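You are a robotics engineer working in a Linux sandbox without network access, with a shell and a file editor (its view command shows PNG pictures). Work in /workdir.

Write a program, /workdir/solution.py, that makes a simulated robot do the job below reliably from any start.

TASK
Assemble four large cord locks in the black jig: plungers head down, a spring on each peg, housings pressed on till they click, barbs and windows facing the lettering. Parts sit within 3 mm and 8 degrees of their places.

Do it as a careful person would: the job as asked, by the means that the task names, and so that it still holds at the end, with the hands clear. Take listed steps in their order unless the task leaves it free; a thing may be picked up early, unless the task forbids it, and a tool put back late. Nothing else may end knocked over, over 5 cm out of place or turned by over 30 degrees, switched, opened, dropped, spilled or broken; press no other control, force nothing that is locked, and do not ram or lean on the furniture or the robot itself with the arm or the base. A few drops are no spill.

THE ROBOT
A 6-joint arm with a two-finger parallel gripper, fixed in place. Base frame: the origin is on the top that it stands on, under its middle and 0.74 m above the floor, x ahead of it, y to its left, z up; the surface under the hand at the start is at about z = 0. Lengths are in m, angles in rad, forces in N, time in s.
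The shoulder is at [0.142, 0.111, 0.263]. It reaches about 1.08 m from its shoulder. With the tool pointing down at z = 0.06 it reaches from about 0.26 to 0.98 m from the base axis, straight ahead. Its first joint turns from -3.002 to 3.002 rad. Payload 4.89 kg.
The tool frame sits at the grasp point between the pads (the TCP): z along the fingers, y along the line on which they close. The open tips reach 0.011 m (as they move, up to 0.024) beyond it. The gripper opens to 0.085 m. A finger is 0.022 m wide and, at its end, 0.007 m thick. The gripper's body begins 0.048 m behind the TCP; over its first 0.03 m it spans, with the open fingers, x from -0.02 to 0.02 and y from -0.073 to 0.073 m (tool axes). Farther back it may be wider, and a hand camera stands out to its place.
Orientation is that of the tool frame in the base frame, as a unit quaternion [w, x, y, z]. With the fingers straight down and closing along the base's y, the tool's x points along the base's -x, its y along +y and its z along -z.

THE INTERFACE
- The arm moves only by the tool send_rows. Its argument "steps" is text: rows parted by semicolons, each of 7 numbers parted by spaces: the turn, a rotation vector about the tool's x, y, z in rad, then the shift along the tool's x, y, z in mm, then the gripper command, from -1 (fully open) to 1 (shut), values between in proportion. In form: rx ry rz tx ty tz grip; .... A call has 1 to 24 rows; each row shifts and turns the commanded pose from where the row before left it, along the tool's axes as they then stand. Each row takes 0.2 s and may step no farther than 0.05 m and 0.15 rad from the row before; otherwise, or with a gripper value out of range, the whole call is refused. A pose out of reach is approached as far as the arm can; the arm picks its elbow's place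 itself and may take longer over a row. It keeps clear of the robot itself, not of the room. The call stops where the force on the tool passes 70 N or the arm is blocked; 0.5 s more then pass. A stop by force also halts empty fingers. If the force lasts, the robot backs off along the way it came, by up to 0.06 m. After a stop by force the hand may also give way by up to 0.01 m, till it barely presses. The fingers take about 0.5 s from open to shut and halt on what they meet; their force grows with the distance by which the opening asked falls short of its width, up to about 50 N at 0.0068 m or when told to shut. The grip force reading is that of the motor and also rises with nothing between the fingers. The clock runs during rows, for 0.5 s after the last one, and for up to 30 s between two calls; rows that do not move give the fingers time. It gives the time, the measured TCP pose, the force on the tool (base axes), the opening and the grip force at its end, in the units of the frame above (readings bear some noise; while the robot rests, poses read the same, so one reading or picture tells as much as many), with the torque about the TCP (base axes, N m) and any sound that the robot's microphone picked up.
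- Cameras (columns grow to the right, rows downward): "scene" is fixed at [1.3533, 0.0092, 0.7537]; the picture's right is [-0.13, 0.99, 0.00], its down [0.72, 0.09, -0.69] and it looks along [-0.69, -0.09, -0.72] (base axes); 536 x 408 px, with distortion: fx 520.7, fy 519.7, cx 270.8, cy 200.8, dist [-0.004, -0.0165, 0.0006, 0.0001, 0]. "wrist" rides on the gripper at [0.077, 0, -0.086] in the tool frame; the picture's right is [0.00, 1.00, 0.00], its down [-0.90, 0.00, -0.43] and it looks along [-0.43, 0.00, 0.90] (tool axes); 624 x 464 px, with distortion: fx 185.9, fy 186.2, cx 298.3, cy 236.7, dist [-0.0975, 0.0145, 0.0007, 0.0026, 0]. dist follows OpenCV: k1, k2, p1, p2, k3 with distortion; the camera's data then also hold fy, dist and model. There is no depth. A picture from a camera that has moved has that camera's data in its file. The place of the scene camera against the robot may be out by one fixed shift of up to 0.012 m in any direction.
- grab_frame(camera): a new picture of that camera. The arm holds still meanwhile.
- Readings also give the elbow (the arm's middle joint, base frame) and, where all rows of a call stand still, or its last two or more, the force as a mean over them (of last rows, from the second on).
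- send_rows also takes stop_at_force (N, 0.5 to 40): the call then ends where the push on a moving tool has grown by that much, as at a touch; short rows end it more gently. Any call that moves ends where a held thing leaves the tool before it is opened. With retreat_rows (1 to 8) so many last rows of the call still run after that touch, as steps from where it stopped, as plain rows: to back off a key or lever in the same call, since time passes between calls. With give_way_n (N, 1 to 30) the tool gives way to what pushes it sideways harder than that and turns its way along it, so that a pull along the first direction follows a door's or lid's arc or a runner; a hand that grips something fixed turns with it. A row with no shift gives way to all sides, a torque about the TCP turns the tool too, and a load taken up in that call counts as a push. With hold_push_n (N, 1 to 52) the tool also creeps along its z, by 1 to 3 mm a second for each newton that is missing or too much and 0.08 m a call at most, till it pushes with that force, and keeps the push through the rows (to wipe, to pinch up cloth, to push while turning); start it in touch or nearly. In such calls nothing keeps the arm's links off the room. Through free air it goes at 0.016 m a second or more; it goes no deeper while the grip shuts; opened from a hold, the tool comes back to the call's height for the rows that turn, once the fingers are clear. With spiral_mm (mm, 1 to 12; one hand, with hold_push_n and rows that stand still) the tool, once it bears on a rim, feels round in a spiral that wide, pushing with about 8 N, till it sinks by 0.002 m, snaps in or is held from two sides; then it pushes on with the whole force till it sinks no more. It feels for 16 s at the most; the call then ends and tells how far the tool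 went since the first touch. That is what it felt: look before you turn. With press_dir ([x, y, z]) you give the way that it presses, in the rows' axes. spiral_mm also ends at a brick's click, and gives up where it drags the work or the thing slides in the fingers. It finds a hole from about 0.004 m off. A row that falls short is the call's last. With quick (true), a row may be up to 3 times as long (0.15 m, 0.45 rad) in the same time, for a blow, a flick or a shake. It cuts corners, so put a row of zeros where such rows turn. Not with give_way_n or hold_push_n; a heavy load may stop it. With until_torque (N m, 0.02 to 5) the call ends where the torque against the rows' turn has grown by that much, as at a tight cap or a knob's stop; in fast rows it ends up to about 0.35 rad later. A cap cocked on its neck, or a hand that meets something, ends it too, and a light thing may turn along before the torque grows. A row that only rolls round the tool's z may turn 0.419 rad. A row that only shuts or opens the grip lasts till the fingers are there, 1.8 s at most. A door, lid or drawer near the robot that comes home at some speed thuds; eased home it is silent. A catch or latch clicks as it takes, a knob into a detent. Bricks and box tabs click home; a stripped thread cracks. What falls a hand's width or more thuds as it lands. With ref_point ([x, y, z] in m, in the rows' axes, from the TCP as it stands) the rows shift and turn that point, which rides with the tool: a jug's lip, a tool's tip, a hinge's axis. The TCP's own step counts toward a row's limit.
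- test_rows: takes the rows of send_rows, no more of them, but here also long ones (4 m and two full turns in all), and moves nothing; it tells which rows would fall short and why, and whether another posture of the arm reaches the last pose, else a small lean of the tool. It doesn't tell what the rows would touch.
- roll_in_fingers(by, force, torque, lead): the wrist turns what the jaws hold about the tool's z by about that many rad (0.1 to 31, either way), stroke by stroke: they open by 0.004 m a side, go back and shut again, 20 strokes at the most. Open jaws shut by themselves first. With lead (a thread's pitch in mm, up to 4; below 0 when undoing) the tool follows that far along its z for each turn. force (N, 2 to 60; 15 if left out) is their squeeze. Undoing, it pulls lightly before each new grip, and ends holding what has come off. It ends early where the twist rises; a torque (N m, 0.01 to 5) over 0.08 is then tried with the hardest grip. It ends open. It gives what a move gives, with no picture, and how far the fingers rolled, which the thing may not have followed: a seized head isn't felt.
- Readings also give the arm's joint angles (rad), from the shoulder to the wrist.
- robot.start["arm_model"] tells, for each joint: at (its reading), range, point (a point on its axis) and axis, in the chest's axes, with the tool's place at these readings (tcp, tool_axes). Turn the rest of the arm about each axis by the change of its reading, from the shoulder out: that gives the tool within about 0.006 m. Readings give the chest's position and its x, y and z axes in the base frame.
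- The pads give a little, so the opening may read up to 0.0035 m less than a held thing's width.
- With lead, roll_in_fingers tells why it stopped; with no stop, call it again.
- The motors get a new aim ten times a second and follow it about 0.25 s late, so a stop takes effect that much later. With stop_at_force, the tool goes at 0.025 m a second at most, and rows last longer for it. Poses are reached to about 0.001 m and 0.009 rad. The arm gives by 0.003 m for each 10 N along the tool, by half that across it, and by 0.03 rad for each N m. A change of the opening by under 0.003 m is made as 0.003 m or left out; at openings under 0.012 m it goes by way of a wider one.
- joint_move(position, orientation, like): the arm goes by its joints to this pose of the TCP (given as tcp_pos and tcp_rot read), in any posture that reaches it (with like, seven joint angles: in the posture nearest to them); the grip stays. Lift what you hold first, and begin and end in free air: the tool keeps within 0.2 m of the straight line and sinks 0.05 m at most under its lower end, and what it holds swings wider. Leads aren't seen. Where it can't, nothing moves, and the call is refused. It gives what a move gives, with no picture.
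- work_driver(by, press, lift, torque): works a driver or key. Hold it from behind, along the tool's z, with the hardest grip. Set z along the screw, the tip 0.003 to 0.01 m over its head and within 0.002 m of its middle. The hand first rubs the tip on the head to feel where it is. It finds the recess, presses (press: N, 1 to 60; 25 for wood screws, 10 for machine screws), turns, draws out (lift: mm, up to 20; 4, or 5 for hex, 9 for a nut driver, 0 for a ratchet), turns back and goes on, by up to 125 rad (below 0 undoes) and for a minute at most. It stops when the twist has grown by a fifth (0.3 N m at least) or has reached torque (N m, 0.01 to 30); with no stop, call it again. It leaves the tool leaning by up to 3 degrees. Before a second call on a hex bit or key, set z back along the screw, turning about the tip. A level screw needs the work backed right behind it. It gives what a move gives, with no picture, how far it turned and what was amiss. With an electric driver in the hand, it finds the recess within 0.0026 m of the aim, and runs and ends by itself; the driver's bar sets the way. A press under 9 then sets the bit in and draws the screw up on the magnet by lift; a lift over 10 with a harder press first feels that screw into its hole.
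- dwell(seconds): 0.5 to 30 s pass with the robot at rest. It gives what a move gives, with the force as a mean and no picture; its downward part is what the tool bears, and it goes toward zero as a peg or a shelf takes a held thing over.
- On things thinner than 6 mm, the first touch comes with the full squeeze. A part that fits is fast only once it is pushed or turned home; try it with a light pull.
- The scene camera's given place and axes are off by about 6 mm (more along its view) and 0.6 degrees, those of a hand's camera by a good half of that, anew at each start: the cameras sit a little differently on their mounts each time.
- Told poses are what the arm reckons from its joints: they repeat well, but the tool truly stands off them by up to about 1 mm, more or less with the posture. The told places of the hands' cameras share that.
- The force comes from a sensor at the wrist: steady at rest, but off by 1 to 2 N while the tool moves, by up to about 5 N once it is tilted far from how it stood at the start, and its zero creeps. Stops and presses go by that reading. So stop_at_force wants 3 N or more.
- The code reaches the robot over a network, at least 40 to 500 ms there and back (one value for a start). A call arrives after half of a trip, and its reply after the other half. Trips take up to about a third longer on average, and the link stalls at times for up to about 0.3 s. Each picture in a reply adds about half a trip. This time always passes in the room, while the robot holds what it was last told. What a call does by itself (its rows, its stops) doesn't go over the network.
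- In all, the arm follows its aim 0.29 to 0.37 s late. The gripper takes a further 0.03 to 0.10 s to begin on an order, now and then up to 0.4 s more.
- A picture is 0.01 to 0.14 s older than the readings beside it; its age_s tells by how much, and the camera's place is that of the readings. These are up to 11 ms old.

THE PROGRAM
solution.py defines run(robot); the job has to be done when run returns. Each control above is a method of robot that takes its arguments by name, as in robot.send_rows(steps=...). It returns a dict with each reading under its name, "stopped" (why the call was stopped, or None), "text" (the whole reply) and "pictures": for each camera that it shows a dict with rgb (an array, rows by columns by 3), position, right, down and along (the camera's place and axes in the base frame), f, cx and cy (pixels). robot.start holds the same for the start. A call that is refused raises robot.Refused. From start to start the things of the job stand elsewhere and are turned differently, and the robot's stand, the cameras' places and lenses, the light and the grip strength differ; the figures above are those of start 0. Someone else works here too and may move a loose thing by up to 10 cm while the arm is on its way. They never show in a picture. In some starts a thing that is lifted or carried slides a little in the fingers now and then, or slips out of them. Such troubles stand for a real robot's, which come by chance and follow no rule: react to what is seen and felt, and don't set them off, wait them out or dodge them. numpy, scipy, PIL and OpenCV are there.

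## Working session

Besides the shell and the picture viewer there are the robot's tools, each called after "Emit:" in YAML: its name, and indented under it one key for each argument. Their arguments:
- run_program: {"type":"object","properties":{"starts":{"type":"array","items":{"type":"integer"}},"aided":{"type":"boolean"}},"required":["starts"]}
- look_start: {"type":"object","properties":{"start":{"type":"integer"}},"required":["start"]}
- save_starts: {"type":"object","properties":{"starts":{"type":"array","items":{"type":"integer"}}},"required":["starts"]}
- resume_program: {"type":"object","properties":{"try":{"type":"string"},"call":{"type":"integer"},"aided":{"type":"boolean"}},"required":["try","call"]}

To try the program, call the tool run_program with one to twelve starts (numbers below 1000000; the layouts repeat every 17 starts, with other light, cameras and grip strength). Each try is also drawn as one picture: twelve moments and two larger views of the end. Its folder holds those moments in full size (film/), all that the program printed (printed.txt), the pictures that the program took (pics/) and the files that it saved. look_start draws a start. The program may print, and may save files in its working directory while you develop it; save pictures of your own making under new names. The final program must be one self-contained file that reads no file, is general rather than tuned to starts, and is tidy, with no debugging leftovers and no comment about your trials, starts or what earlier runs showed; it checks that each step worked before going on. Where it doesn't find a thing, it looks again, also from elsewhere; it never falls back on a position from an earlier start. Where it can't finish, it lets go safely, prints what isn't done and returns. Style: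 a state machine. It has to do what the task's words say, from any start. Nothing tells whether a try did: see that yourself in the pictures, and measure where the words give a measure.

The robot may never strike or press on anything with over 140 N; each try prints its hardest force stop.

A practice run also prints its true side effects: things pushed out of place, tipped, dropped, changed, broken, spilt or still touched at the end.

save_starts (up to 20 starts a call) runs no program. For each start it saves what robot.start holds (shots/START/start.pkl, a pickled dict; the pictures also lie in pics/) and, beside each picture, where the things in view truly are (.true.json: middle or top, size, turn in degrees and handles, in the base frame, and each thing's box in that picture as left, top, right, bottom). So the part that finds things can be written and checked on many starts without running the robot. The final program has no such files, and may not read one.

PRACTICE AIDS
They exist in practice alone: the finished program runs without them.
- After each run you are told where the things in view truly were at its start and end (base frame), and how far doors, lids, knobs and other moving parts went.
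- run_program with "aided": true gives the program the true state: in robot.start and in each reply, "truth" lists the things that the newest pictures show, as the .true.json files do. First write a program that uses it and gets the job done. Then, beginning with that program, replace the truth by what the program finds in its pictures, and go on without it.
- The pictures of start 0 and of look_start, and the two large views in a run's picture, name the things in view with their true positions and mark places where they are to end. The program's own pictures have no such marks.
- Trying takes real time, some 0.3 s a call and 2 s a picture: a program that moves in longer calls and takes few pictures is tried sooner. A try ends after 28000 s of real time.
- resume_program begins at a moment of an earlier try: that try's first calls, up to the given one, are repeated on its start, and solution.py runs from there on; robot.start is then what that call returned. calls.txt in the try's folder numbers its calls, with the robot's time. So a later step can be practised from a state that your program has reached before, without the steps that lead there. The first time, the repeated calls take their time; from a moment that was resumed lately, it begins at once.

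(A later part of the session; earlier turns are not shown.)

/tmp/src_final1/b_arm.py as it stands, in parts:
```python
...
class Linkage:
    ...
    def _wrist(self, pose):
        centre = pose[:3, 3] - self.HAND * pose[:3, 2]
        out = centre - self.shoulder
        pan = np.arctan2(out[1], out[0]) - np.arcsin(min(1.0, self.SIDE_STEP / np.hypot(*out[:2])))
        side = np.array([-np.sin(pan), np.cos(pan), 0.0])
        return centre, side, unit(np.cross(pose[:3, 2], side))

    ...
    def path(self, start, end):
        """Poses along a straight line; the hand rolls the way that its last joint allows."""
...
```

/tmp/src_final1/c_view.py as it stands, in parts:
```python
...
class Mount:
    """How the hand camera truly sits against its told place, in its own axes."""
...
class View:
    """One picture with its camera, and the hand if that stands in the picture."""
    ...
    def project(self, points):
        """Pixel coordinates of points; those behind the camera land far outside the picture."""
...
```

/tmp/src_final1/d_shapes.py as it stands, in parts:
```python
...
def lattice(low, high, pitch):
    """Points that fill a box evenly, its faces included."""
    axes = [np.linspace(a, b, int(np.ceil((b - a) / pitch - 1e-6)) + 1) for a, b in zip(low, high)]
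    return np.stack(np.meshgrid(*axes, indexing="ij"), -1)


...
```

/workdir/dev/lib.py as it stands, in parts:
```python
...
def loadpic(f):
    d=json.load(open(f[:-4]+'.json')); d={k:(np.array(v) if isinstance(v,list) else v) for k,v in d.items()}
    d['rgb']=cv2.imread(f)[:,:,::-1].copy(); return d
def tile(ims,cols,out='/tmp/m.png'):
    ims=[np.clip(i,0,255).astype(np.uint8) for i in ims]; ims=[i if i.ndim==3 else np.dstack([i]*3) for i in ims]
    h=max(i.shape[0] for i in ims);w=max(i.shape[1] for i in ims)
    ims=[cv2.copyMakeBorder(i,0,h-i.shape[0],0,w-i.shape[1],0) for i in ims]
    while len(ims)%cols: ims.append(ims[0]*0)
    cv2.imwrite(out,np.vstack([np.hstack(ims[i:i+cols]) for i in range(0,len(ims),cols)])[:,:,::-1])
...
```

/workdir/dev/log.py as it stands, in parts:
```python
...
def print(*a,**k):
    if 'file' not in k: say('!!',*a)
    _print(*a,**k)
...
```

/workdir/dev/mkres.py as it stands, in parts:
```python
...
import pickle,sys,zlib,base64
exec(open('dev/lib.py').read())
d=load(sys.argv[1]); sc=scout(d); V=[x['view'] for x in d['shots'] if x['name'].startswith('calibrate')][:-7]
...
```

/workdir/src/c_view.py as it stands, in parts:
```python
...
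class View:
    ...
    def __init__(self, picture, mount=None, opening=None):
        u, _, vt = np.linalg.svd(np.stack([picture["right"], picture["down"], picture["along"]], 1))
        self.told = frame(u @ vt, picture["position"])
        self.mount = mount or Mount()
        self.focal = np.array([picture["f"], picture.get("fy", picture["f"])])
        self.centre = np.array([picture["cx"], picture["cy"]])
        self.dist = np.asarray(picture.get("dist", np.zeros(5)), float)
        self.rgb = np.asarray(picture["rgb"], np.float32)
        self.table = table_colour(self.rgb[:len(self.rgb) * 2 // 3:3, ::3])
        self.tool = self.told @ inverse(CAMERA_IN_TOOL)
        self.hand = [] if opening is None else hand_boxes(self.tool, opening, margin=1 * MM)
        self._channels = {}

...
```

View /tmp/m.png

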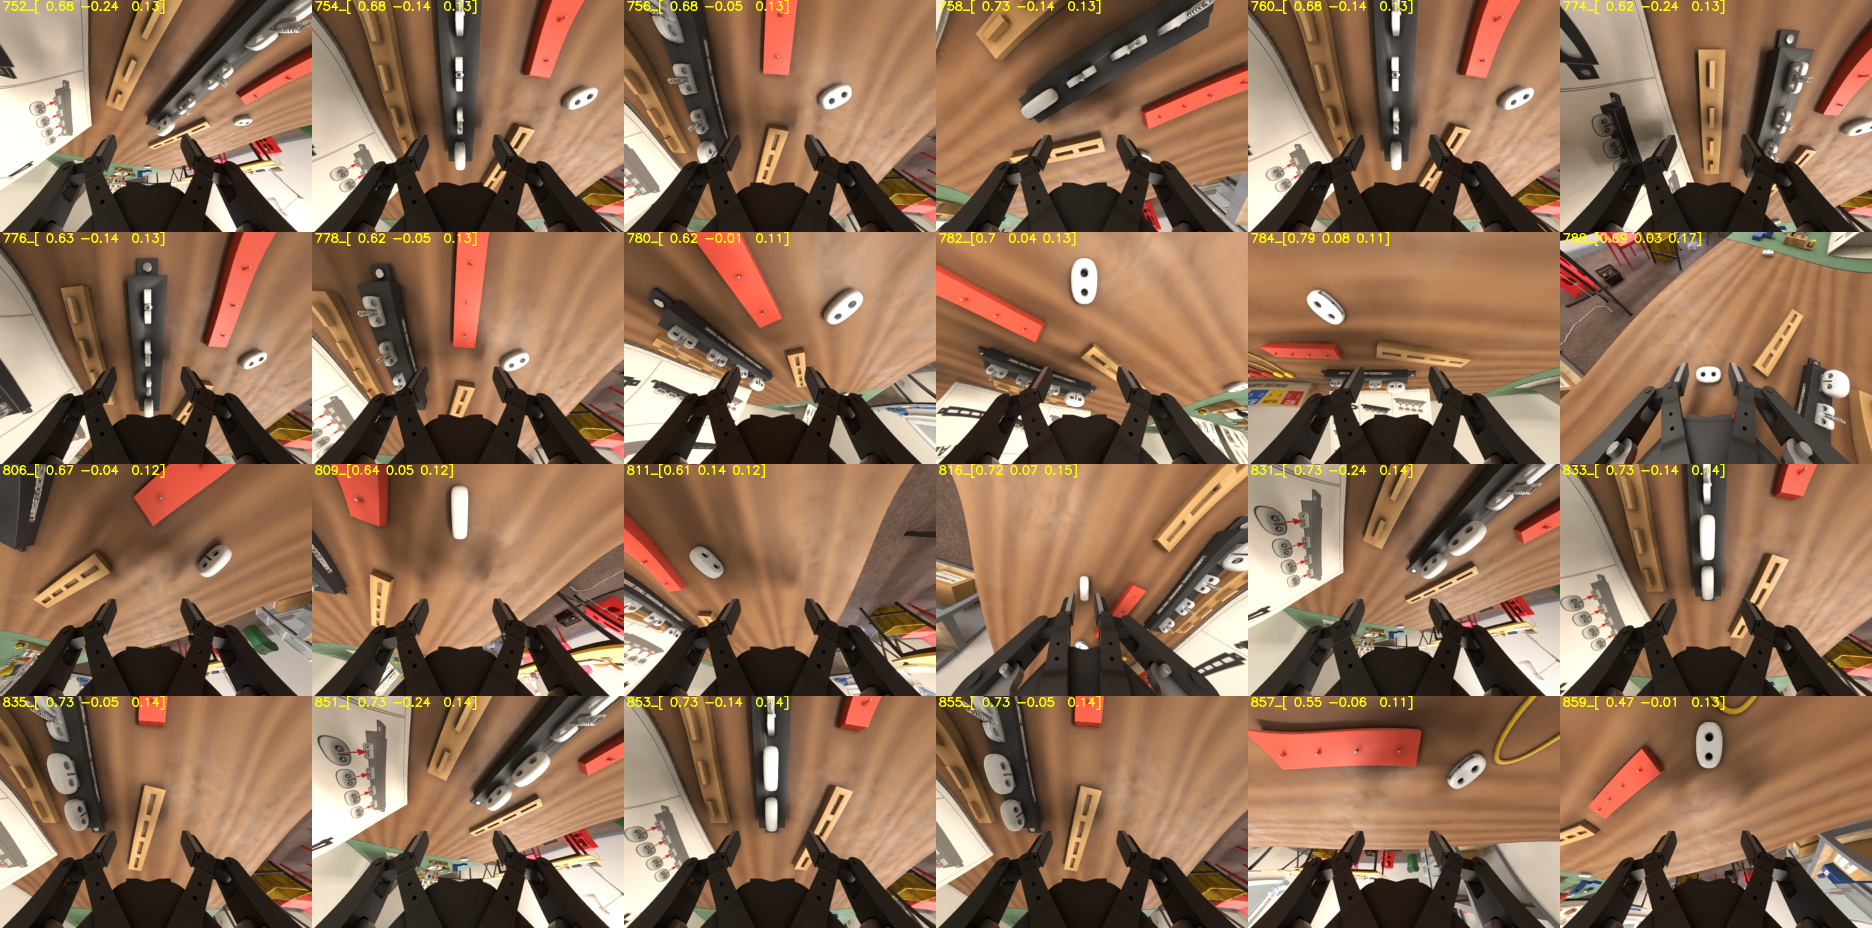

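```bash
cd /workdir; python - <<'E'
exec(open('dev/lib.py').read())
import os
n=lambda f:int(os.path.basename(f).split('_')[0])
fs=sorted(glob.glob('runs/064_start143/pics/*_wrist.png'),key=n)
print([n(f) for f in fs if 620<n(f)<720])
m=Mount()
d=loadpic('runs/064_start143/pics/788_wrist.png'); v=View(d,m,.05)
P=lattice((0.9,-0.5,.007),(1.8,.5,.007),.005).reshape(-1,3); uv=v.project(P); i=np.argmin(np.linalg.norm(uv-[(1768-1560)*2,(252-232)*2],axis=1)); print(P[i],uv[i])
sel=[f for f in fs if 670<=n(f)<=718][-11:]+['runs/064_start143/pics/788_wrist.png']
ims=[]
for f in sel:
    d=loadpic(f); im=d['rgb']; q=View(d,m,.085).project(P[i][None])[0]; cv2.circle(im,(int(q[0]),int(q[1])),18,(0,255,255),1); cv2.putText(im,os.path.basename(f)[:4]+str(np.round(d['position'],2)),(5,20),0,.6,(255,255,0),2); ims.append(cv2.resize(im,None,fx=.75,fy=.75,interpolation=cv2.INTER_AREA))
tile(ims,4)
E
```

```text
[621, 623, 625, 630, 645, 647, 649, 667, 669, 671, 673, 675, 677, 681, 697, 699, 701, 703, 705, 707, 710, 712, 714, 716, 718]
[1.21 0.06 0.01] [416.35  40.26]
```

View /tmp/m.png

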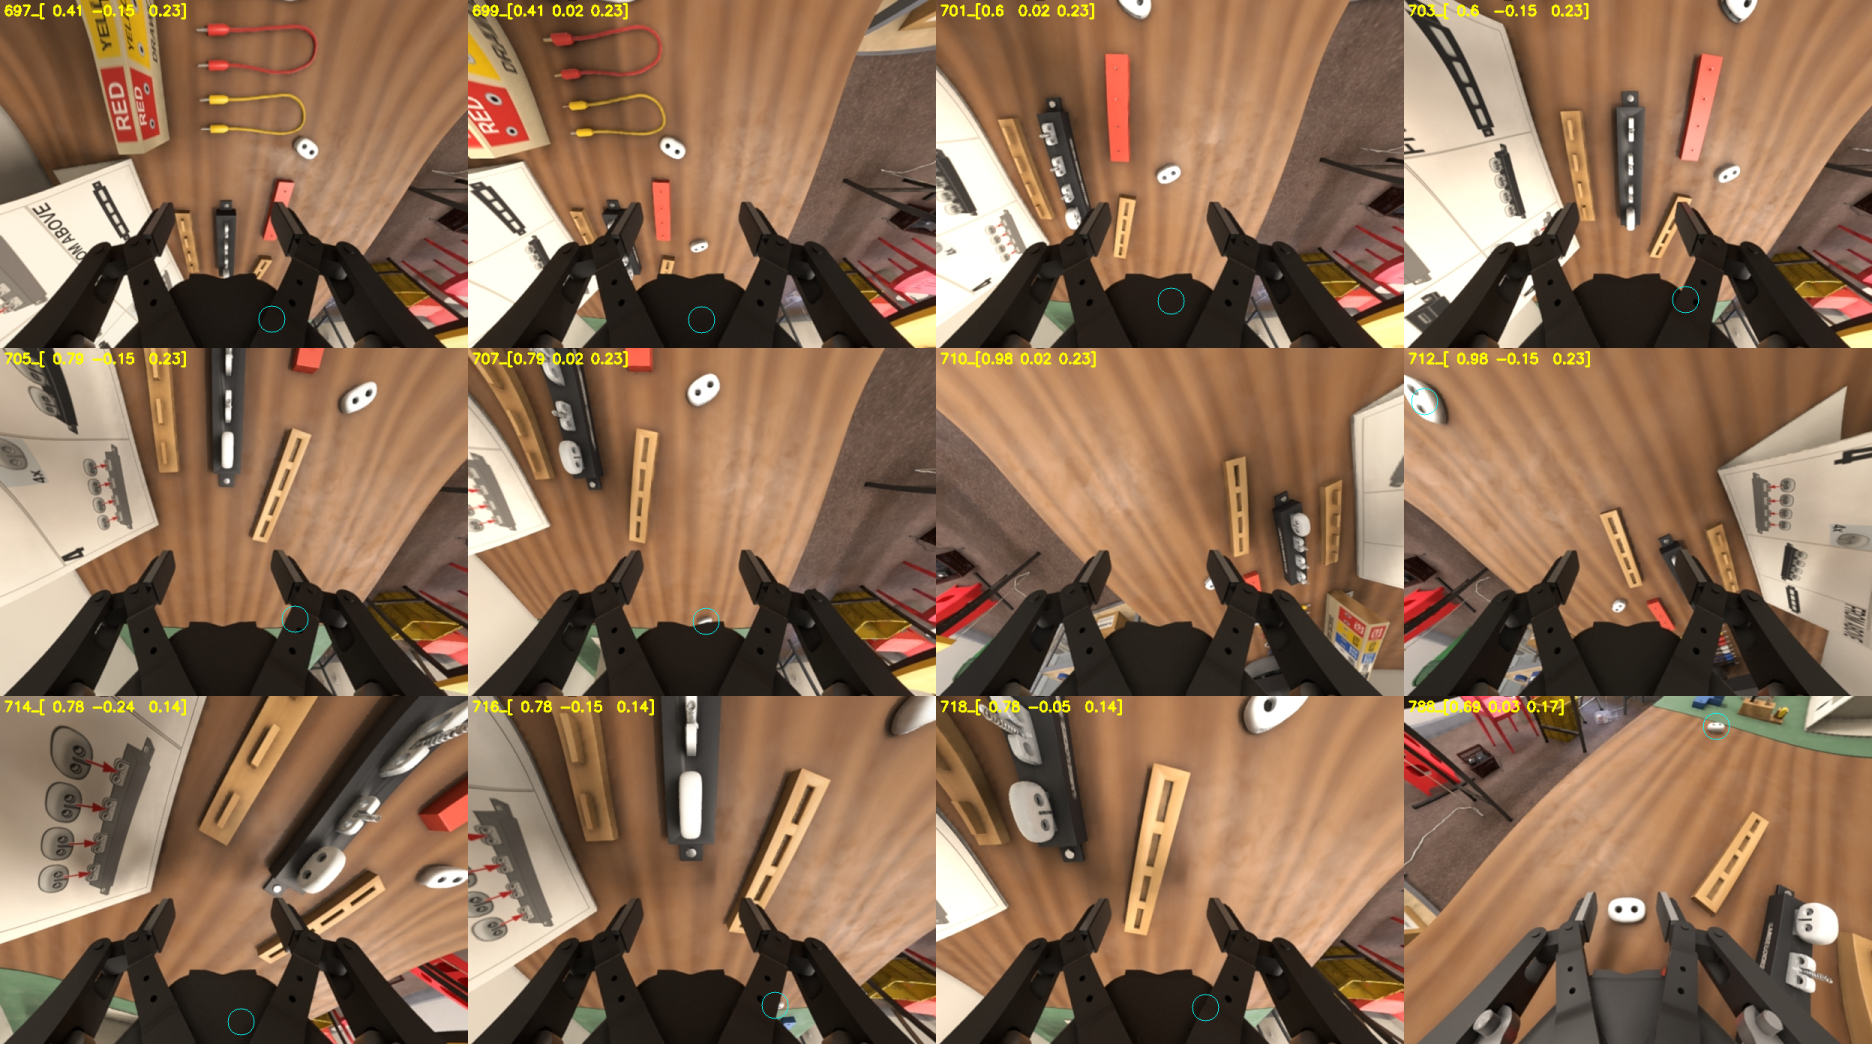

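```bash
cd /workdir; f=runs/056_start127/log.txt; grep -l "slipped" runs/0{21,22,23,24,25,28,29,35,39,42,45,56}_*/log.txt 2>/dev/null | wc -l; grep -h "slipped" -B6 -A8 runs/056_*/log.txt | cut -c1-200 | head -70; cat dev/rec.py
```

```text
23
 412  824    feel left 5.6 under 1.0 xy [ 0.21 -0.29] F [0.  1.3 0.6] 
 423  841 insp housing [637.9 71.0 13.7 | 99.7 0.0 0.0] 0.79 lead 2.8 gr 0 no truth
 423  841 == fit 0 housing
 423  841 pick w13.7 o25.7 tilt 0 camz 0.00 held [0.0 0.0 18.1 | 0.0 0.0 180.0] under 7.7
 427  848    there True 0.89 [-0.38 -0.12  0.01]
 432  860    STOP stopped in row 6: the held thing left the tool; the commanded pose is now the measured one [] w 0.0 None
 432  860 !! fit: the part has slipped from the fingers
 432  860 == recover 0 housing
 437  866 == survey 0 housing
 456  899 [('h', 0.83, 851, 19), ('h', 0.78, 928, 5), ('h', 0.8, 639, -103), ('h', 0.42, 641, 72)]
 456  899 == review 0 housing
 464  926    feel left 3.9 under 47.4 xy [-0.21 -0.17] F [-0.6  0.   0.3] 
 466  929 seated spring True [0.2 0.0 0.0 | 180.0 0.0 0.0] 1.00 lead 2.8 no truth
 474  939 seated plunger True [-0.6 -0.3 -0.2 | 0.2 -0.0 -1.4] 0.74 lead 1.8 no truth
 482  955    feel left 3.7 under 47.2 xy [0.2  0.06] F [-0.4  0.3  0.3] 
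--
 269  573 seated spring True [0.0 0.0 0.0 | 180.0 0.0 0.0] 1.00 lead 2.4 no truth
 277  584 seated plunger True [-0.6 -0.4 -0.0 | -0.0 0.1 -2.8] 0.69 lead 2.1 no truth
 283  592 insp spring [545.2 -82.7 23.0 | -97.0 0.0 0.0] 0.90 lead 2.1 gr 14 no truth
 283  592 == fit 2 spring
 283  592 pick w4.3 o16.3 tilt 0 camz 0.00 held [0.0 0.0 25.2 | 180.0 0.0 180.0] under 24.0
 295  617    STOP stopped in row 7: the held thing left the tool; the commanded pose is now the measured one [] w 0.0 None
 295  617 !! fit: the part has slipped from the fingers
 295  617 == recover 2 spring
 300  623 == survey 2 spring
 319  656 [('s', 0.9, 507, -78), ('h', 0.86, 796, -196), ('h', 0.78, 882, -63), ('h', 0.83, 769, -98), ('h', 0.79, 743, 14), ('s', 0.39, 550, -87)]
 319  656 == review 2 spring
 326  679 seated plunger True [-0.1 -0.6 0.2 | -0.2 0.0 -2.7] 0.72 lead 3.0 no truth
 332  688 seated plunger True [-0.1 -0.5 0.2 | -0.2 0.0 -2.4] 0.72 lead 2.3 no truth
 338  700    feel left 4.0 under 47.5 xy [0.41 0.09] F [-0.3 -0.3  0.4] 
 340  702 seated spring True [0.1 0.1 0.0 | 180.0 0.0 0.0] 1.00 lead 2.3 no truth
--
 719 1465 insp housing [881.7 -63.3 7.1 | -155.8 0.0 90.0] 0.92 lead 1.7 gr 0 no truth
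 719 1465 == move 3 housing
 719 1465 pick w43.2 o55.2 tilt 0 camz 0.00 held [-3.0 0.0 16.0 | 90.0 0.0 -90.0] under 1.1
 724 1478    there True 0.86 [ 0.01 -0.28 -0.01]
 727 1486    feel left 2.6 under -0.0 xy [ 0.5  -0.09] F [-0.1 -0.4  0.6] 
 735 1502    STOP stopped in row 15: the held thing left the tool; the commanded pose is now the measured one [] w 0.0 None
 735 1502 !! move: the part has slipped from the fingers
 735 1502 == recover 3 housing
 740 1508 == survey 3 housing
 759 1541 [('h', 0.75, 939, -15)]
 759 1541 == review 3 housing
 766 1563 seated housing True [0.6 0.4 -1.0 | -0.2 -0.0 -0.0] 0.84 lead 2.8 no truth
 772 1571 seated housing True [0.4 0.9 -1.0 | -0.3 0.3 0.3] 0.88 lead 2.2 no truth
 778 1580 seated housing True [0.4 0.7 -0.9 | 0.0 0.3 -0.1] 0.88 lead 2.1 no truth
 788 1598    feel left 3.8 under 47.3 xy [0.13 0.56] F [-0.4 -0.2  0.7] 
--
 336  812 seated spring True [0.0 0.0 0.0 | 180.0 0.0 0.0] 1.00 lead 2.7 no truth
 348  832 seated plunger True [-0.4 -0.2 0.2 | -0.1 -0.2 -2.1] 0.77 lead 3.3 no truth
 354  840 insp spring [520.6 -184.1 23.0 | -94.6 0.0 0.0] 0.90 lead 3.3 gr 14 no truth
 354  840 == fit 1 spring
 354  840 pick w4.3 o16.3 tilt 0 camz 0.00 held [0.0 0.0 25.2 | 180.0 0.0 180.0] under 24.0
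 364  862    STOP stopped in row 9: the held thing left the tool; the commanded pose is now the measured one [] w 0.0 None
 364  862 !! fit: the part has slipped from the fingers
 364  862 == recover 1 spring
 369  868 == survey 1 spring
 388  899 [('s', 0.9, 483, -181), ('s', 0.9, 445, -178), ('h', 0.8, 487, -334), ('h', 0.85, 850, -208), ('h', 0.76, 618, -60), ('h', 0.8, 561, -97), ('s', 0.48, 555, -198)]
 388  899 == review 1 spring
 394  922 seated plunger True [-0.6 0.2 0.2 | -0.2 -0.0 -1.3] 0.78 lead 3.0 no truth
 400  933 seated plunger True [-0.5 0.2 -0.0 | 0.1 0.1 -1.4] 0.79 lead 3.0 no truth
 406  944 seated plunger True [0.2 0.2 0.2 | -0.5 -0.2 1.8] 0.76 lead 2.0 no truth
 413  958    feel left 4.0 under 47.5 xy [ 0.17 -0.12] F [-0.1 -0.1  0.2] 
--
 515 1143 pick w4.3 o16.3 tilt 0 camz 0.00 held [6.5 0.0 25.2 | 180.0 0.0 180.0] under 24.0
 526 1173    feel left 5.3 under 9.4 xy [0.02 0.19] F [0.  0.  0.1] 
 537 1192 insp spring [630.5 -154.1 9.0 | -94.7 0.0 0.0] 0.61 lead 1.5 gr 0 no truth
 537 1192 == fit 3 spring
 537 1192 pick w4.3 o16.3 tilt 0 camz 0.00 held [0.0 0.0 25.2 | 180.0 0.0 180.0] under 10.0
 545 1211    STOP stopped in row 6: the held thing left the tool; the commanded pose is now the measured one [] w 0.0 None


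# ---- development recorder
import pickle, time, warnings; warnings.simplefilter("ignore")
np.set_printoptions(precision=2,suppress=True,linewidth=170)
def show(p): return '[%s | %s]'%(' '.join('%.1f'%v for v in p[:3,3]/MM),' '.join('%.1f'%v for v in Rotation.from_matrix(p[:3,:3]).as_euler('ZYX',degrees=True)))
MAXCALLS=2200
class Rec:
    def __init__(s,robot):
        s.r=robot; s.start=robot.start; s.Refused=robot.Refused; s.shots=[]; s.tag=''; s.last=robot.start; s.truth=robot.start.get('truth'); s.calls=0; s.known=[]; s.ready=False
    def send_rows(s,**k):
        if s.calls>MAXCALLS: raise RuntimeError('call cap')
        s.last=s.r.send_rows(**k); s.calls+=1; return s.last
    def grab_frame(s,**k):
        r=s.r.grab_frame(**k); s.truth=r.get('truth'); s.calls+=1
        s.shots.append(dict(name=s.tag,pic=r['pictures'][k['camera']],truth=s.truth,call=s.calls,read={a:b for a,b in s.last.items() if a not in('truth','pictures','text')}))
        for t in s.truth or []:
            if not any(n==t['name'] and np.linalg.norm(np.subtract(c,t['centre']))<.004 for n,c in s.known):
                if s.ready and not s.tag.startswith('hand') and (t['centre'][2]<.026 or 'lock' not in t['name']): say('NEW',t['name'],t['centre'],t.get('yaw'),t.get('tilt'))
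                s.known.append((t['name'],t['centre']))
        return r
    def __getattr__(s,n): return getattr(s.r,n)
    def save(s,**extra): pickle.dump(dict(shots=s.shots,**extra),open('data.pkl','wb'))
```

```bash
cd /workdir; sed -n 136,260p src/b_arm.py; sed -n 1,31p src/i_hands.py; sed -n 1,100p src/h_look.py
```

```text
    def _send(self, poses, **options):
        grip = float(np.clip(1 - 2 * self.opening / FULL_OPENING, -1, 1))
        rows = []
        for before, after in zip([self.aim] + poses, poses):
            step = inverse(before) @ after
            rows.append(" ".join(f"{v:.5f}" for v in (*rotvec_of(step), *step[:3, 3] / MM, grip)))
        self.reading = self.robot.send_rows(steps="; ".join(rows), **options)
        self.snaps += "snap" in str(self.reading.get("heard"))

    def follow(self, stops, **options):
        """Runs through the poses, with rows between those that lie far apart. False if something stopped the arm."""
        poses = []
        for before, after in zip([self.aim] + stops, stops):
            step = gap(before, after)
            count = int(max(np.linalg.norm(step[:3]) / self.stride, np.linalg.norm(step[3:]) / 0.135)) + 1
            poses += [nudge(before, step * (k + 1) / count) for k in range(count)]
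        for first in range(0, len(poses), 24):
            batch = poses[first:first + 24]
            self._send(batch, **options)
            if self.reading["stopped"] or self.fell_short:
                self.aim = self.pose
                return False
            miss = gap(batch[-1], self.pose)
            size = max(np.linalg.norm(miss[:3]) / MM, np.linalg.norm(miss[3:]) / 0.012)
            self.aim = nudge(batch[-1], np.interp(size, (0.6, 1.6), (0.3, 1.0)) * miss)
        return True

    def move(self, *goals, rest=1):
        poses, start = [], self.aim
        for goal in goals:
            poses += self.linkage.path(start, goal)
            start = goal
        return self.follow(poses + [start] * rest)

    def settle(self, goal):
        """Comes down on a pose, again if need be, till the tool stands close to it."""
        for _ in range(5):
            if not self.move(raised(goal, 4 * MM), goal, rest=2):
                return False
            if np.linalg.norm(gap(self.pose, goal)[:2]) < 0.35 * MM:
                break
        return True

    def feel(self, goal, force, stride=1 * MM):
        """Creeps straight to the goal, or up to the first touch. Gives the distance that was left."""
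        start, step = self.aim, gap(self.aim, goal)
        length = np.linalg.norm(step[:3])
        count = int(length / stride) + 1
        if self.follow([nudge(start, step * (k + 1) / count) for k in range(count)], stop_at_force=force):
            return 0.0
        left = gap(self.pose, goal)[:3] @ unit(step[:3])
        self.aim = nudge(goal, -step * left / length)
        return max(left, 1e-6)

    def push(self, force, way=np.zeros(3)):
        """Bears down with this force, going a level way meanwhile."""
        poses = [shift(*way * share) @ self.aim for share in np.arange(1, 13) / 12]
        self._send(poses, hold_push_n=force, press_dir=(-self.aim[2, :3]).tolist())
        self.aim = self.pose

    def ease_off(self):
        """Takes a downward push back slowly, so that nothing jumps."""
        self.follow([raised(self.aim, height) for height in np.arange(1, 19) * MM])

    def back_off(self, direction, distance):
        """Draws the hand straight back; the first stretch takes up what it was pressed in by."""
        start = self.aim
        for stretch in (min(distance, 0.02), distance):
            self.move(nudge(start, np.r_[direction * stretch, 0, 0, 0]))

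    def set_opening(self, opening):
        self.opening = opening
        self.follow([self.aim])

    def picture(self, camera="wrist"):
        return self.robot.grab_frame(camera=camera)["pictures"][camera]


# ---------------------------------------------------------------- handling the parts

OVERHANG = 0.016


class Worker(Scout):
    """Picks parts up, sets them down and fits them."""

    def __init__(self, robot):
        super().__init__(robot)
        self.load = None

    def check_load(self):
        part, grasp = self.load
        if not -2 * MM < self.arm.width - grasp.width < 1.6 * MM:
            raise Setback(f"the {part.shape.name} is not in the fingers as it should be")

    def still_there(self, part):
        view = self.snap()
        seen = fit_pose(part.shape, part.pose, [view], spread_of(3, 0.2, 1, 8), boxes=self.bench.boxes())
        return seen.agreement > 0.25 and np.linalg.norm(seen.place - part.place) < 2.5 * MM

    def feel_ground(self, part, tool):
        """Lowers the fingers onto what the part rests on. Gives how much higher that is than thought."""
        arm = self.arm
        touched = arm.feel(raised(tool, part.ground - 2.5 * MM - underside(tool, arm.opening)), 3)
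        excess = underside(arm.pose, arm.opening) - part.ground if touched else 0.0
        if excess > 1.8 * MM:
            raise Setback("the fingers do not reach the ground")
        return excess

# ---------------------------------------------------------------- going about and looking

SAME_PLACE = 0.022


class Setback(Exception):
    """A step did not work as planned."""


class Scout:
    """Takes the hand across the table and keeps the bench up to date with what its camera shows."""

    def __init__(self, robot):
        self.arm = Arm(robot)
        self.bench = Bench(self.arm.linkage)
        self.mount = Mount()
        self.area = np.eye(4)
        self.lowest = 0.13
        self.fixtures, self.fixed_bulk = 0.0, False
        self.thorough = False

    def way_to(self, goal, overhang=0.0):
        """Waypoints to the goal, by way of the jig if need be; None if there is no free way."""
        start, opening = self.arm.aim, max(self.arm.opening, round(self.arm.width, 3))
        middle = tool_pose(carry(self.area, (-0.08, 0, 0.2)), heading(self.area))
        for stations in ([start, goal], [start, middle, goal]):
            legs = [self.bench.route(*leg, opening, overhang) for leg in zip(stations, stations[1:])]
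            if all(legs):
                return sum(legs, [])
        return None

    def travel(self, goal, overhang=0.0):
        stops = self.way_to(goal, overhang)
        if not stops:
            raise Setback("no free way")
        self.go(stops)
        if self.arm.fell_short:
            raise Setback("out of reach")

    def go(self, stops):
        """Runs through the waypoints. Where the arm bumps into something, that place is shunned from then on."""
        if not self.arm.move(*stops, rest=2) and not self.arm.fell_short:
            if "left the tool" in self.arm.reading["stopped"]:
                raise Setback("the part has slipped from the fingers")
            self.bench.bumps.append(self.arm.pose[:3, 3])
            raise Setback("stopped on the way")

    def set_fingers(self, opening):
        """Opens or shuts the empty hand, high enough for the fingers to sweep clear of everything."""
        arm, cloud = self.arm, self.bench.cloud()
        if opening != arm.opening:
            low = raised(arm.aim, max(0.0, TRAVEL_HEIGHT - underside(arm.aim, min(opening, arm.opening))))
            clear = (pose for lift in (0.0, 0.03, 0.06, 0.1) for pose in [raised(low, lift)]
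                     if all(self.bench.room(pose, width, cloud) > 8 * MM for width in np.linspace(arm.opening, opening, 4)))
            self.go([next(clear, low)])
            arm.set_opening(opening)

    def snap(self):
        return View(self.arm.picture(), self.mount, self.arm.width)

    def look(self, target, sight, yaw):
        """A list with the view of the target from the end of the sight vector; empty if the camera cannot get there."""
        tool = self.bench.viewpoint(target, target + sight, yaw, self.lowest)
        self.set_fingers(FULL_OPENING)
        stops = tool is not None and self.way_to(tool)
        if not stops:
            return []
        self.go(stops)
        return [self.snap()]

    def look_in_area(self, target, sight, yaw):
        return self.look(carry(self.area, target), self.area[:3, :3] @ sight, heading(self.area) + yaw * DEG)

    def handy_yaw(self, pose):
        """That direction along a thing in which the wrist is least wound up."""
        yaws = heading(pose), heading(pose) + np.pi
        return min(yaws, key=lambda yaw: abs(self.arm.linkage.roll(tool_pose(pose[:3, 3], yaw))))

    def seek_jig(self):
        """Steps towards the likeliest place, looking anew with both cameras after each step. True once the jig is found."""
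        arm, views, ruled_out = self.arm, [], []
        arm.move(raised(arm.aim, max(0.0, 0.32 - arm.aim[2, 3])))
        for _ in range(12):
            views.append(self.snap())
            guess = guess_jig([View(arm.picture("scene")), *views], ruled_out)
            way = (guess - arm.aim)[:3, 3] * (1, 1, 0)
            try:
                if np.linalg.norm(way) < 0.2 and len(views) > 1:
                    self.spot_jig(guess)
                    return True
                self.travel(shift(*way * 0.17 / max(np.linalg.norm(way), 0.17)) @ arm.aim)
            except Setback:
                ruled_out.append(guess[:3, 3])
        return False

    def spot_jig(self, guess):
        """Looks down on a guess from high up, and finds the jig there and the leaflet behind it."""
        self.lowest, views = 0.29, []
        for _ in range(2):
            self.area = on_table(*guess[:2, 3], self.handy_yaw(guess))
```

```bash
cd /workdir; cat > /tmp/sl.py <<'E'
import glob,re,numpy as np
for f in sorted(glob.glob('/workdir/runs/0[2-6]*/log.txt')):
    run=f.split('/')[-2]
    if int(run[:3]) in (52,57,62,58,59,60,61,63) or int(run[:3])<23: continue
    L=open(f).read().split('\n'); known=[]
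    for i,l in enumerate(L):
        if '!!' in l and ('slipped' in l or 'not in the fingers' in l):
            j=max(k for k in range(i) if ' pick w' in L[k]) if any(' pick w' in x for x in L[:i]) else None
            if j is None: continue
            ins=[x for x in L[:j] if ' insp ' in x and 'NONE' not in x]
            if not ins: continue
            m=re.search(r'insp (\w+) \[(\S+) (\S+) (\S+)',ins[-1]); kind=m[1]; p=np.array([float(m[2]),float(m[3])])
            g=re.search(r'pick w(\S+) o\S+ tilt (\S+)',L[j]); row=re.search(r'row (\d+)',L[i-1])
            prev=[x for x in L[:i] if re.match(r"\s*\d+\s+\d+ \[\(",x) or ' jig [' in x]
            nxt=[x for x in L[i:] if re.match(r"\s*\d+\s+\d+ \[\(",x)]
            old=[np.array([float(a),float(b)]) for x in L[:i] for k,a,b in re.findall(r"\('(\w)', [\d.]+, (-?\d+), (-?\d+)\)",x)]
            later=[np.array([float(m[1]),float(m[2])]) for x in L[i:] for m in [re.search(r'insp %s \[(\S+) (\S+) '%kind,x)] if m]
            c=[(float(me),int(a),int(b)) for k,me,a,b in re.findall(r"\('(\w)', ([\d.]+), (-?\d+), (-?\d+)\)",nxt[0]) if k==kind[0]] if nxt else []
            new=c[-1] if c else None
            print(run,kind,l.split('!!')[1].split(':')[0],'w',g[1],'tilt',g[2],'calls',int(l.split()[0])-int(L[j].split()[0]),'row',row and row[1],p.astype(int),'->',new,new and int(np.hypot(*(np.array(new[1:])-p))))
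E
python /tmp/sl.py | sort -k2,2 -k3,3 | cut -c1-140
```

```text
039_start100 housing  fit w 13.7 tilt 0 calls 9 row 21 [485 -88] -> (0.79, 537, -179) 104
039_start103 housing  fit w 13.7 tilt 0 calls 10 row 21 [883   4] -> (0.79, 844, -129) 138
039_start105 housing  fit w 13.7 tilt 0 calls 10 row 9 [ 550 -226] -> (0.82, 906, -202) 356
039_start107 housing  fit w 13.7 tilt 0 calls 11 row 16 [ 537 -204] -> (0.77, 580, -176) 51
039_start108 housing  fit w 13.7 tilt 0 calls 13 row 21 [589 -81] -> (0.86, 654, -237) 168
042_start117 housing  fit w 13.7 tilt 0 calls 9 row 14 [507 -69] -> (0.8, 539, -115) 55
045_start122 housing  fit w 13.7 tilt 0 calls 9 row 12 [640  50] -> (0.79, 907, -201) 366
056_start127 housing  fit w 13.7 tilt 0 calls 9 row 6 [637  71] -> (0.42, 641, 72) 3
056_start134 housing  fit w 13.7 tilt 0 calls 10 row 20 [483 -92] -> (0.76, 617, -60) 137
035_start1017 housing  move w 43.2 tilt 45 calls 11 row 6 [ 581 -159] -> (0.72, 524, -52) 121
039_start101 housing  move w 43.2 tilt 55 calls 12 row 13 [ 465 -179] -> (0.73, 548, -164) 83
039_start105 housing  move w 43.2 tilt 55 calls 17 row 5 [821  48] -> (0.8, 816, 58) 11
039_start106 housing  move w 43.2 tilt 55 calls 15 row 23 [ 538 -340] -> (0.88, 887, -353) 348
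039_start106 housing  move w 43.2 tilt 55 calls 15 row 6 [ 867 -295] -> (0.53, 685, -357) 192
039_start107 housing  move w 43.2 tilt 35 calls 18 row 13 [ 558 -188] -> (0.57, 372, -155) 189
040_start106 housing  move w 43.2 tilt 55 calls 12 row 8 [ 537 -172] -> (0.81, 802, -198) 265
045_start122 housing  move w 43.2 tilt 0 calls 11 row 11 [ 906 -201] -> None None
045_start126 housing  move w 43.2 tilt 55 calls 19 row 23 [810  45] -> (0.79, 794, -3) 51
056_start131 housing  move w 43.2 tilt 0 calls 16 row 15 [881 -63] -> (0.75, 939, -15) 74
056_start135 housing  move w 43.2 tilt 45 calls 18 row 9 [ 790 -149] -> (0.8, 556, -138) 234
039_start100 plunger  fit w 6.5 tilt 0 calls 8 row 3 [ 676 -171] -> (0.77, 665, -164) 13
039_start102 plunger  fit w 6.5 tilt 0 calls 13 row 15 [845   6] -> (0.76, 710, -70) 155
039_start102 plunger  fit w 6.5 tilt 0 calls 9 row 9 [867  26] -> (0.66, 846, 6) 29
039_start104 plunger  fit w 6.5 tilt 0 calls 9 row 10 [ 794 -330] -> (0.69, 812, 23) 353
039_start106 plunger  fit w 6.5 tilt 0 calls 8 row 12 [909 -70] -> (0.74, 846, -111) 75
039_start107 plunger  fit w 6.5 tilt 0 calls 10 row 5 [819   0] -> (0.57, 565, -1) 254
042_start116 plunger  fit w 6.5 tilt 0 calls 8 row 23 [ 489 -225] -> (0.7, 898, -34) 450
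042_start116 plunger  fit w 6.5 tilt 0 calls 9 row 8 [897 -34] -> (0.68, 611, -387) 454
045_start126 plunger  fit w 6.5 tilt 0 calls 10 row 12 [913  30] -> (0.7, 787, 103) 145
056_start135 plunger  fit w 6.5 tilt 0 calls 13 row 12 [ 626 -119] -> (0.61, 517, -60) 124
056_start138 plunger  fit w 6.5 tilt 0 calls 13 row 24 [ 611 -238] -> (0.56, 812, 25) 331
039_start106 plunger  move w 31.6 tilt 0 calls 10 row 3 [881 -52] -> (0.73, 882, -55) 2
039_start106 plunger  move w 31.6 tilt 0 calls 14 row 12 [ 845 -111] -> (0.73, 881, -52) 69
023_start6 plunger  stand_up w 21.1 tilt 0 calls 12 row None [ 795 -317] -> (0.37, 256, 112) 689
043_start76 spring  [(False, False), (True, True), (False, False), (True, True), (False, False), (True, True), (False, False), (False, False
028_start59 spring  fit w 4.3 tilt 0 calls 6 row 3 [515 -15] -> (0.9, 516, -16) 0
029_start78 spring  fit w 4.3 tilt 45 calls 11 row None [ 665 -130] -> (0.69, 663, -134) 4
029_start78 spring  fit w 4.3 tilt 45 calls 9 row None [645 -92] -> (0.67, 666, -131) 43
029_start79 spring  fit w 4.3 tilt 0 calls 6 row 3 [434 516] -> (0.9, 457, 545) 36
035_start1048 spring  fit w 4.3 tilt 0 calls 6 row 3 [411 488] -> (0.9, 459, 547) 75
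039_start103 spring  fit w 4.3 tilt 0 calls 8 row 21 [700  -9] -> (0.9, 664, 0) 37
039_start104 spring  fit w 4.3 tilt 0 calls 9 row 16 [ 566 -110] -> (0.9, 642, -112) 75
039_start107 spring  fit w 4.3 tilt 0 calls 10 row None [645 -48] -> (0.9, 646, -48) 0
042_start109 spring  fit w 4.3 tilt 0 calls 7 row 5 [620 -41] -> (0.9, 622, -42) 1
042_start109 spring  fit w 4.3 tilt 0 calls 7 row 6 [619 -41] -> (0.9, 544, -36) 75
042_start112 spring  fit w 4.3 tilt 0 calls 8 row 4 [ 521 -154] -> (0.53, 535, -157) 14
042_start112 spring  fit w 4.3 tilt 45 calls 8 row 3 [ 516 -196] -> (0.7, 510, -196) 6
042_start112 spring  fit w 4.3 tilt 45 calls 9 row 5 [553 -69] -> (0.7, 551, -48) 21
042_start112 spring  fit w 4.3 tilt 55 calls 10 row 20 [550 -48] -> (0.69, 589, -202) 158
042_start113 spring  fit w 4.3 tilt 0 calls 7 row 6 [411 487] -> (0.4, 649, 515) 239
045_start122 spring  fit w 4.3 tilt 0 calls 7 row 3 [542 -24] -> (0.9, 504, -21) 38
045_start122 spring  fit w 4.3 tilt 0 calls 8 row 4 [579 -28] -> (0.9, 504, -21) 76
056_start131 spring  fit w 4.3 tilt 0 calls 12 row 7 [545 -82] -> (0.39, 550, -87) 6
056_start134 spring  fit w 4.3 tilt 0 calls 10 row 9 [ 520 -184] -> (0.48, 555, -198) 37
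056_start134 spring  fit w 4.3 tilt 0 calls 8 row 6 [ 630 -154] -> (0.37, 734, -248) 139
056_start135 spring  fit w 4.3 tilt 0 calls 7 row 3 [ 607 -252] -> (0.9, 645, -250) 37
056_start137 spring  fit w 4.3 tilt 0 calls 10 row 20 [736 -16] -> (0.9, 662, 2) 76
042_start112 spring  move w 4.3 tilt 0 calls 8 row 1 [ 534 -156] -> (0.51, 534, -158) 1
042_start112 spring  move w 4.3 tilt 0 calls 8 row None [ 589 -202] -> (0.7, 516, -197) 73
044_start113 spring  move w 4.3 tilt 12 calls 10 row None [368 188] -> (0.37, 338, 155) 45
044_start113 spring  move w 4.3 tilt 12 calls 6 row None [368 188] -> (0.4, 649, 516) 431
044_start113 spring  move w 4.3 tilt 12 calls 6 row None [397 218] -> (0.36, 400, 217) 2
044_start113 spring  move w 4.3 tilt 12 calls 9 row 1 [398 218] -> (0.39, 649, 516) 389
044_start113 spring  move w 4.3 tilt 25 calls 10 row None [478 346] -> (0.4, 339, 157) 235
044_start113 spring  move w 4.3 tilt 30 calls 6 row None [337 157] -> (0.39, 370, 186) 43
044_start113 spring  move w 4.3 tilt 35 calls 7 row None [398 218] -> None None
049_start113 spring  move w 4.3 tilt 55 calls 8 row None [372 364] -> (0.63, 293, 416) 95
043_start76 spring  the spring is not in the fingers as it should be w 4.3 tilt 0 calls 7 row 1 [497 130] -> None None
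043_start76 spring  the spring is not in the fingers as it should be w 4.3 tilt 35 calls 7 row None [539  68] -> None None
054_start201 spring  the part has slipped from the fingers w 4.3 tilt 35 calls 11 row 22 [680 -84] -> None None
055_start201 spring  the part has slipped from the fingers w 4.3 tilt 12 calls 11 row 16 [554  -3] -> (0.32, 899, -32) 345
055_start201 spring  the part has slipped from the fingers w 4.3 tilt 12 calls 11 row 17 [681  -4] -> (0.5, 608, 13) 75
055_start201 spring  the part has slipped from the fingers w 4.3 tilt 25 calls 13 row 14 [659  -5] -> (0.33, 894, -38) 236
055_start201 spring  the spring is not in the fingers as it should be w 4.3 tilt 12 calls 17 row None [658  -4] -> (0.33, 890, -42) 234
055_start201 spring  the spring is not in the fingers as it should be w 4.3 tilt 35 calls 12 row None [566 -73] -> (0.34, 899, -32) 334
```

```bash
cd /workdir; sed -n 100,330p src/h_look.py
```

```text
            self.area = on_table(*guess[:2, 3], self.handy_yaw(guess))
            views += [view for x in (-0.06, 0.08) for view in self.look_in_area((x, 0, 0), (-0.1, 0, 0.40), 0)]
            plan = Plan(self.area, (-0.25, -0.2), (0.25, 0.2), 2 * MM)
            score, guess = find_bars(JIG, plan, views, np.arange(0, 180, 2) * DEG)[0]
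            if score < 0.5:
                raise Setback("the jig is not there")
            if apart(guess[:3, 3], self.area[:3, 3]) < 0.05 and abs(guess[:3, 0] @ self.area[:3, 1]) < 0.25:
                break
        self.area = on_table(*guess[:2, 3], self.handy_yaw(guess))
        self.bench.jig = Thing(JIG, self.area)
        self.bench.walls = find_leaflet(Plan(self.area, (-0.5, -0.4), (0.5, 0.4), 3 * MM), views, guess[:3, 3])

    def overview(self, wide):
        """Views that cover the table around the jig."""
        self.lowest, views = 0.125, []
        stations = (-0.38, -0.2, 0.0, 0.2, 0.38) if wide else (-0.29, -0.1, 0.09, 0.28)
        rows = (-0.27, -0.08, 0.08, 0.27) if wide else (-0.17, 0.0, 0.17)
        for index, x in enumerate(stations):
            for y in rows[::(-1) ** index]:
                if all(wall.distance(carry(self.area, (0, y, 0))) > 0.05 and wall.distance(carry(self.area, (0, y, 0.24))) > 0.13
                       for wall in self.bench.walls):
                    views += self.look_in_area((x, y, 0), (0, 0, 0.235), 0 if x < 0.15 else 150)
        return views

    def lock_views(self, locks):
        """Views of these locks, from high enough to clear what may lie on them."""
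        self.lowest = 0.065
        return [view for lock in locks for view in self.views_around(self.bench.seat(lock, PLUNGER), PLUNGER.looks[0], 0.14)]

    def table_plan(self, pitch):
        return Plan(self.area, (-0.48, -0.39), (0.48, 0.39), pitch)

    def map_obstacles(self, views):
        """Finds the racks, the clutter and the free spots; from then on the hand may come low."""
        bench, plan = self.bench, self.table_plan(3 * MM)
        bench.racks = find_racks(plan, views, bench.jig.boxes())
        bench.clutter, bare, bulky = find_clutter(plan, views, bench.blocks, bench.walls, self.fixed_bulk)
        bench.bulk_map = plan, (ndimage.distance_transform_edt(~bulky) * plan.pitch).astype(np.float32)
        spots = plan.points[::7, ::7][~plan.grown(~bare, 0.035)[::7, ::7]]
        spots = spots[bench.bulk_distance(spots) > 0.08]
        bench.spots = spots[[bench.linkage.spare_reach(tool_pose(spot + EZ * 0.1, 0)) > 0.05 for spot in spots]]
        self.lowest = 0.034

    def map_table(self, views):
        """Finds the obstacles and the loose parts; stray springs are sought only if some are missing."""
        bench = self.bench
        self.map_obstacles(views)
        bench.loose = [Thing(SPRING, pin, merit=0.9) for pin in bench.pins() if not pin_is_bare(pin[:3, 3], views)]
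        self.note_parts(find_parts(self.table_plan(3 * MM), views, bench, self.thorough) + bench.fitted)
        if sum(part.shape is SPRING for part in bench.loose + bench.fitted) < len(SLOTS):
            self.note_parts(find_springs(self.table_plan(2 * MM), views, bench, 8, self.fixtures))

    def note_fixtures(self, views):
        """Remembers the bulky things in view, and what looks like a spring and is none, such as screws and writing."""
        plan, distances = self.bench.bulk_map
        self.fixed_bulk = (distances == 0) & np.isfinite(mosaic(views, "light", plan.points, self.bench.walls)[0])
        self.fixtures = cv2.dilate(steel_map(self.table_plan(2 * MM), views, self.bench)[0], disc(2))

    def note_parts(self, parts):
        """Adds parts to the bench; what was taken for clutter at their places is explained by them."""
        bench = self.bench
        for part in parts:
            clear = cKDTree(part.points()[:, :2]).query(bench.clutter[:, :2], distance_upper_bound=0.02)[0] > 9 * MM
            bench.clutter = bench.clutter[clear | (bench.clutter[:, 2] > 0.0125)]
        bench.loose += [part for part in parts if part not in bench.fitted]

    def calibrate_on(self, views, reaches):
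        """Fits the camera's place, together with the jig and the parts that rest level on the table."""
        bench = self.bench
        parts = [part for part in bench.loose if part.shape is not SPRING and part.merit > 0.62 and part.off_level() < 2.5 * MM]
        things = [[JIG, on_table(*bench.jig.place[:2], heading(bench.jig.pose)), spread_of(10, 0.2, 0.05, 5)]]
        things += [[part.shape, part.levelled(), spread_of(3, 0.2, 1, 5)] for part in parts]
        calibrate(self.mount, things, views, reaches)
        for thing, (_, pose, _) in zip([bench.jig, *parts], things):
            thing.pose = pose
        bench.jig.pose = on_table(*bench.jig.place[:2], heading(bench.jig.pose))

    def jig_views(self):
        """Close views of the jig from all around."""
        stances = [((0.06, 0, 0.02), (0.03, 0, 0.12), 150),
                   ((0, 0, 0.02), (0, 0, 0.14), 90), ((0, 0, 0.012), (0, -0.09, 0.11), 90),
                   ((0.05, 0, 0.02), (-0.04, 0, 0.12), 0), ((-0.06, 0, 0.02), (-0.03, 0, 0.12), 0),
                   ((0, 0, 0.012), (0, 0.09, 0.11), -90), ((0, 0, 0.02), (0, 0, 0.14), -90)]
        return [view for stance in stances for view in self.look_in_area(*stance)]

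    def views_around(self, pose, leans, distance=0.105):
        """Views of a place from directions that lean so many degrees along and across the thing there."""
        yaw = self.handy_yaw(pose)
        sights = [turn(EZ * yaw)[:3, :3] @ (np.tan(along * DEG), np.tan(across * DEG), 1) for along, across in leans]
        return [view for sight in sights for view in self.look(pose[:3, 3], sight * distance, yaw)]

    def rescan(self, centre, views, thorough):
        """Finds the white parts at a place anew, and those beside it as far as they are plain to see."""
        bench = self.bench
        found = find_parts(Plan(on_table(*centre[:2], 0), (-0.075, -0.075), (0.075, 0.075), 2 * MM), views, bench, thorough)
        found = [part for part in found if apart(part.place, centre) < (0.055 if part.merit > SURE else SAME_PLACE)]
        bench.loose = [part for part in bench.loose if part.shape is SPRING
                       or apart(part.place, centre) > (SAME_PLACE if part.merit > LIKELY else 0.045)
                       and all(apart(part.place, other.place) > 0.012 for other in found)]
        self.note_parts(found)
        return found

    def inspect(self, part):
        """Looks closely where a part was seen. Gives what is there now, or None."""
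        if part.shape is not SPRING:
            seen = self.inspect_white(part)
        else:
            self.bench.loose.remove(part)
            seen = self.inspect_pin(part) if self.bench.on_pin(part) else self.inspect_stray(part)
        if seen:
            seen.ground = self.bench.ground_under(seen)
            if seen.upright:
                seen.pose = on_table(*seen.place[:2], heading(seen.pose), seen.place[2])
            elif seen.shape is not SPRING and seen.off_level() < 1.2 * MM:
                seen.pose = seen.levelled()
        return seen

    def inspect_white(self, part):
        """Adds views till the part is found and its sides are told apart."""
        views, seen = [], None
        for leans in part.shape.looks:
            views += self.views_around(part.pose, leans)
            seen = nearest(self.rescan(part.place, views, self.thorough or len(views) > 3), part.place, LIKELY)
            if seen:
                part = seen
                if read_marks(seen, views, self.bench.boxes()) > 1.2 or seen.shape is PLUNGER and not seen.upright:
                    break
        return seen

    def inspect_pin(self, spring):
        """Measures the rack again, and with it the pin that the spring stands on."""
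        bench, rack = self.bench, self.bench.spring_rack
        views = self.views_around(spring.pose @ turn(EZ * np.pi / 2), SPRING.looks[0], distance=0.12)
        seen = fit_block(SPRING_RACK, rack.pose, views)
        if seen.agreement < 0.35 or apart(seen.place, rack.place) > 6 * MM:
            raise Setback("the spring rack is not where it was")
        moved = on_table(*seen.place[:2], heading(seen.pose)) @ inverse(rack.pose)
        for thing in [spring, rack, *(part for part in bench.loose if part.shape is SPRING and bench.on_pin(part))]:
            thing.pose = moved @ thing.pose
        if pin_is_bare(spring.place, views):
            return None
        bench.loose.append(spring)
        return spring

    def inspect_stray(self, spring):
        views, plan = [], Plan(on_table(*spring.place[:2], 0), (-0.025, -0.025), (0.025, 0.025), 1 * MM)
        for leans in SPRING.looks:
            views += self.views_around(spring.pose @ turn(EZ * np.pi / 2), leans, distance=0.09)
            seen = nearest(find_springs(plan, views, self.bench, 3), spring.place, 0.42)
            if seen:
                self.align_with_block(seen)
                self.note_parts([seen])
                return seen
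        return None

    def align_with_block(self, spring):
        """A spring that stands, or lies nearly along the block beside it, is best taken square to that block."""
        block = min(self.bench.blocks, key=lambda block: block.boxes()[0].distance(spring.place))
        along, across, _ = spring.pose[:3, 2] @ block.pose[:3, :3]
        if spring.upright:
            spring.pose = on_table(*spring.place[:2], heading(block.pose) + np.pi / 2, spring.place[2])
        elif abs(along) > np.cos(8 * DEG):
            spring.pose = nudge(spring.pose, np.r_[0, 0, 0, -EZ * np.arctan(across / along)])


def nearest(parts, place, least_merit):
    """The well-seen part at or close to a place, if there is one."""
    parts = [part for part in parts if part.merit > least_merit and apart(part.place, place) < SAME_PLACE]
    return min(parts, key=lambda part: apart(part.place, place), default=None)
```

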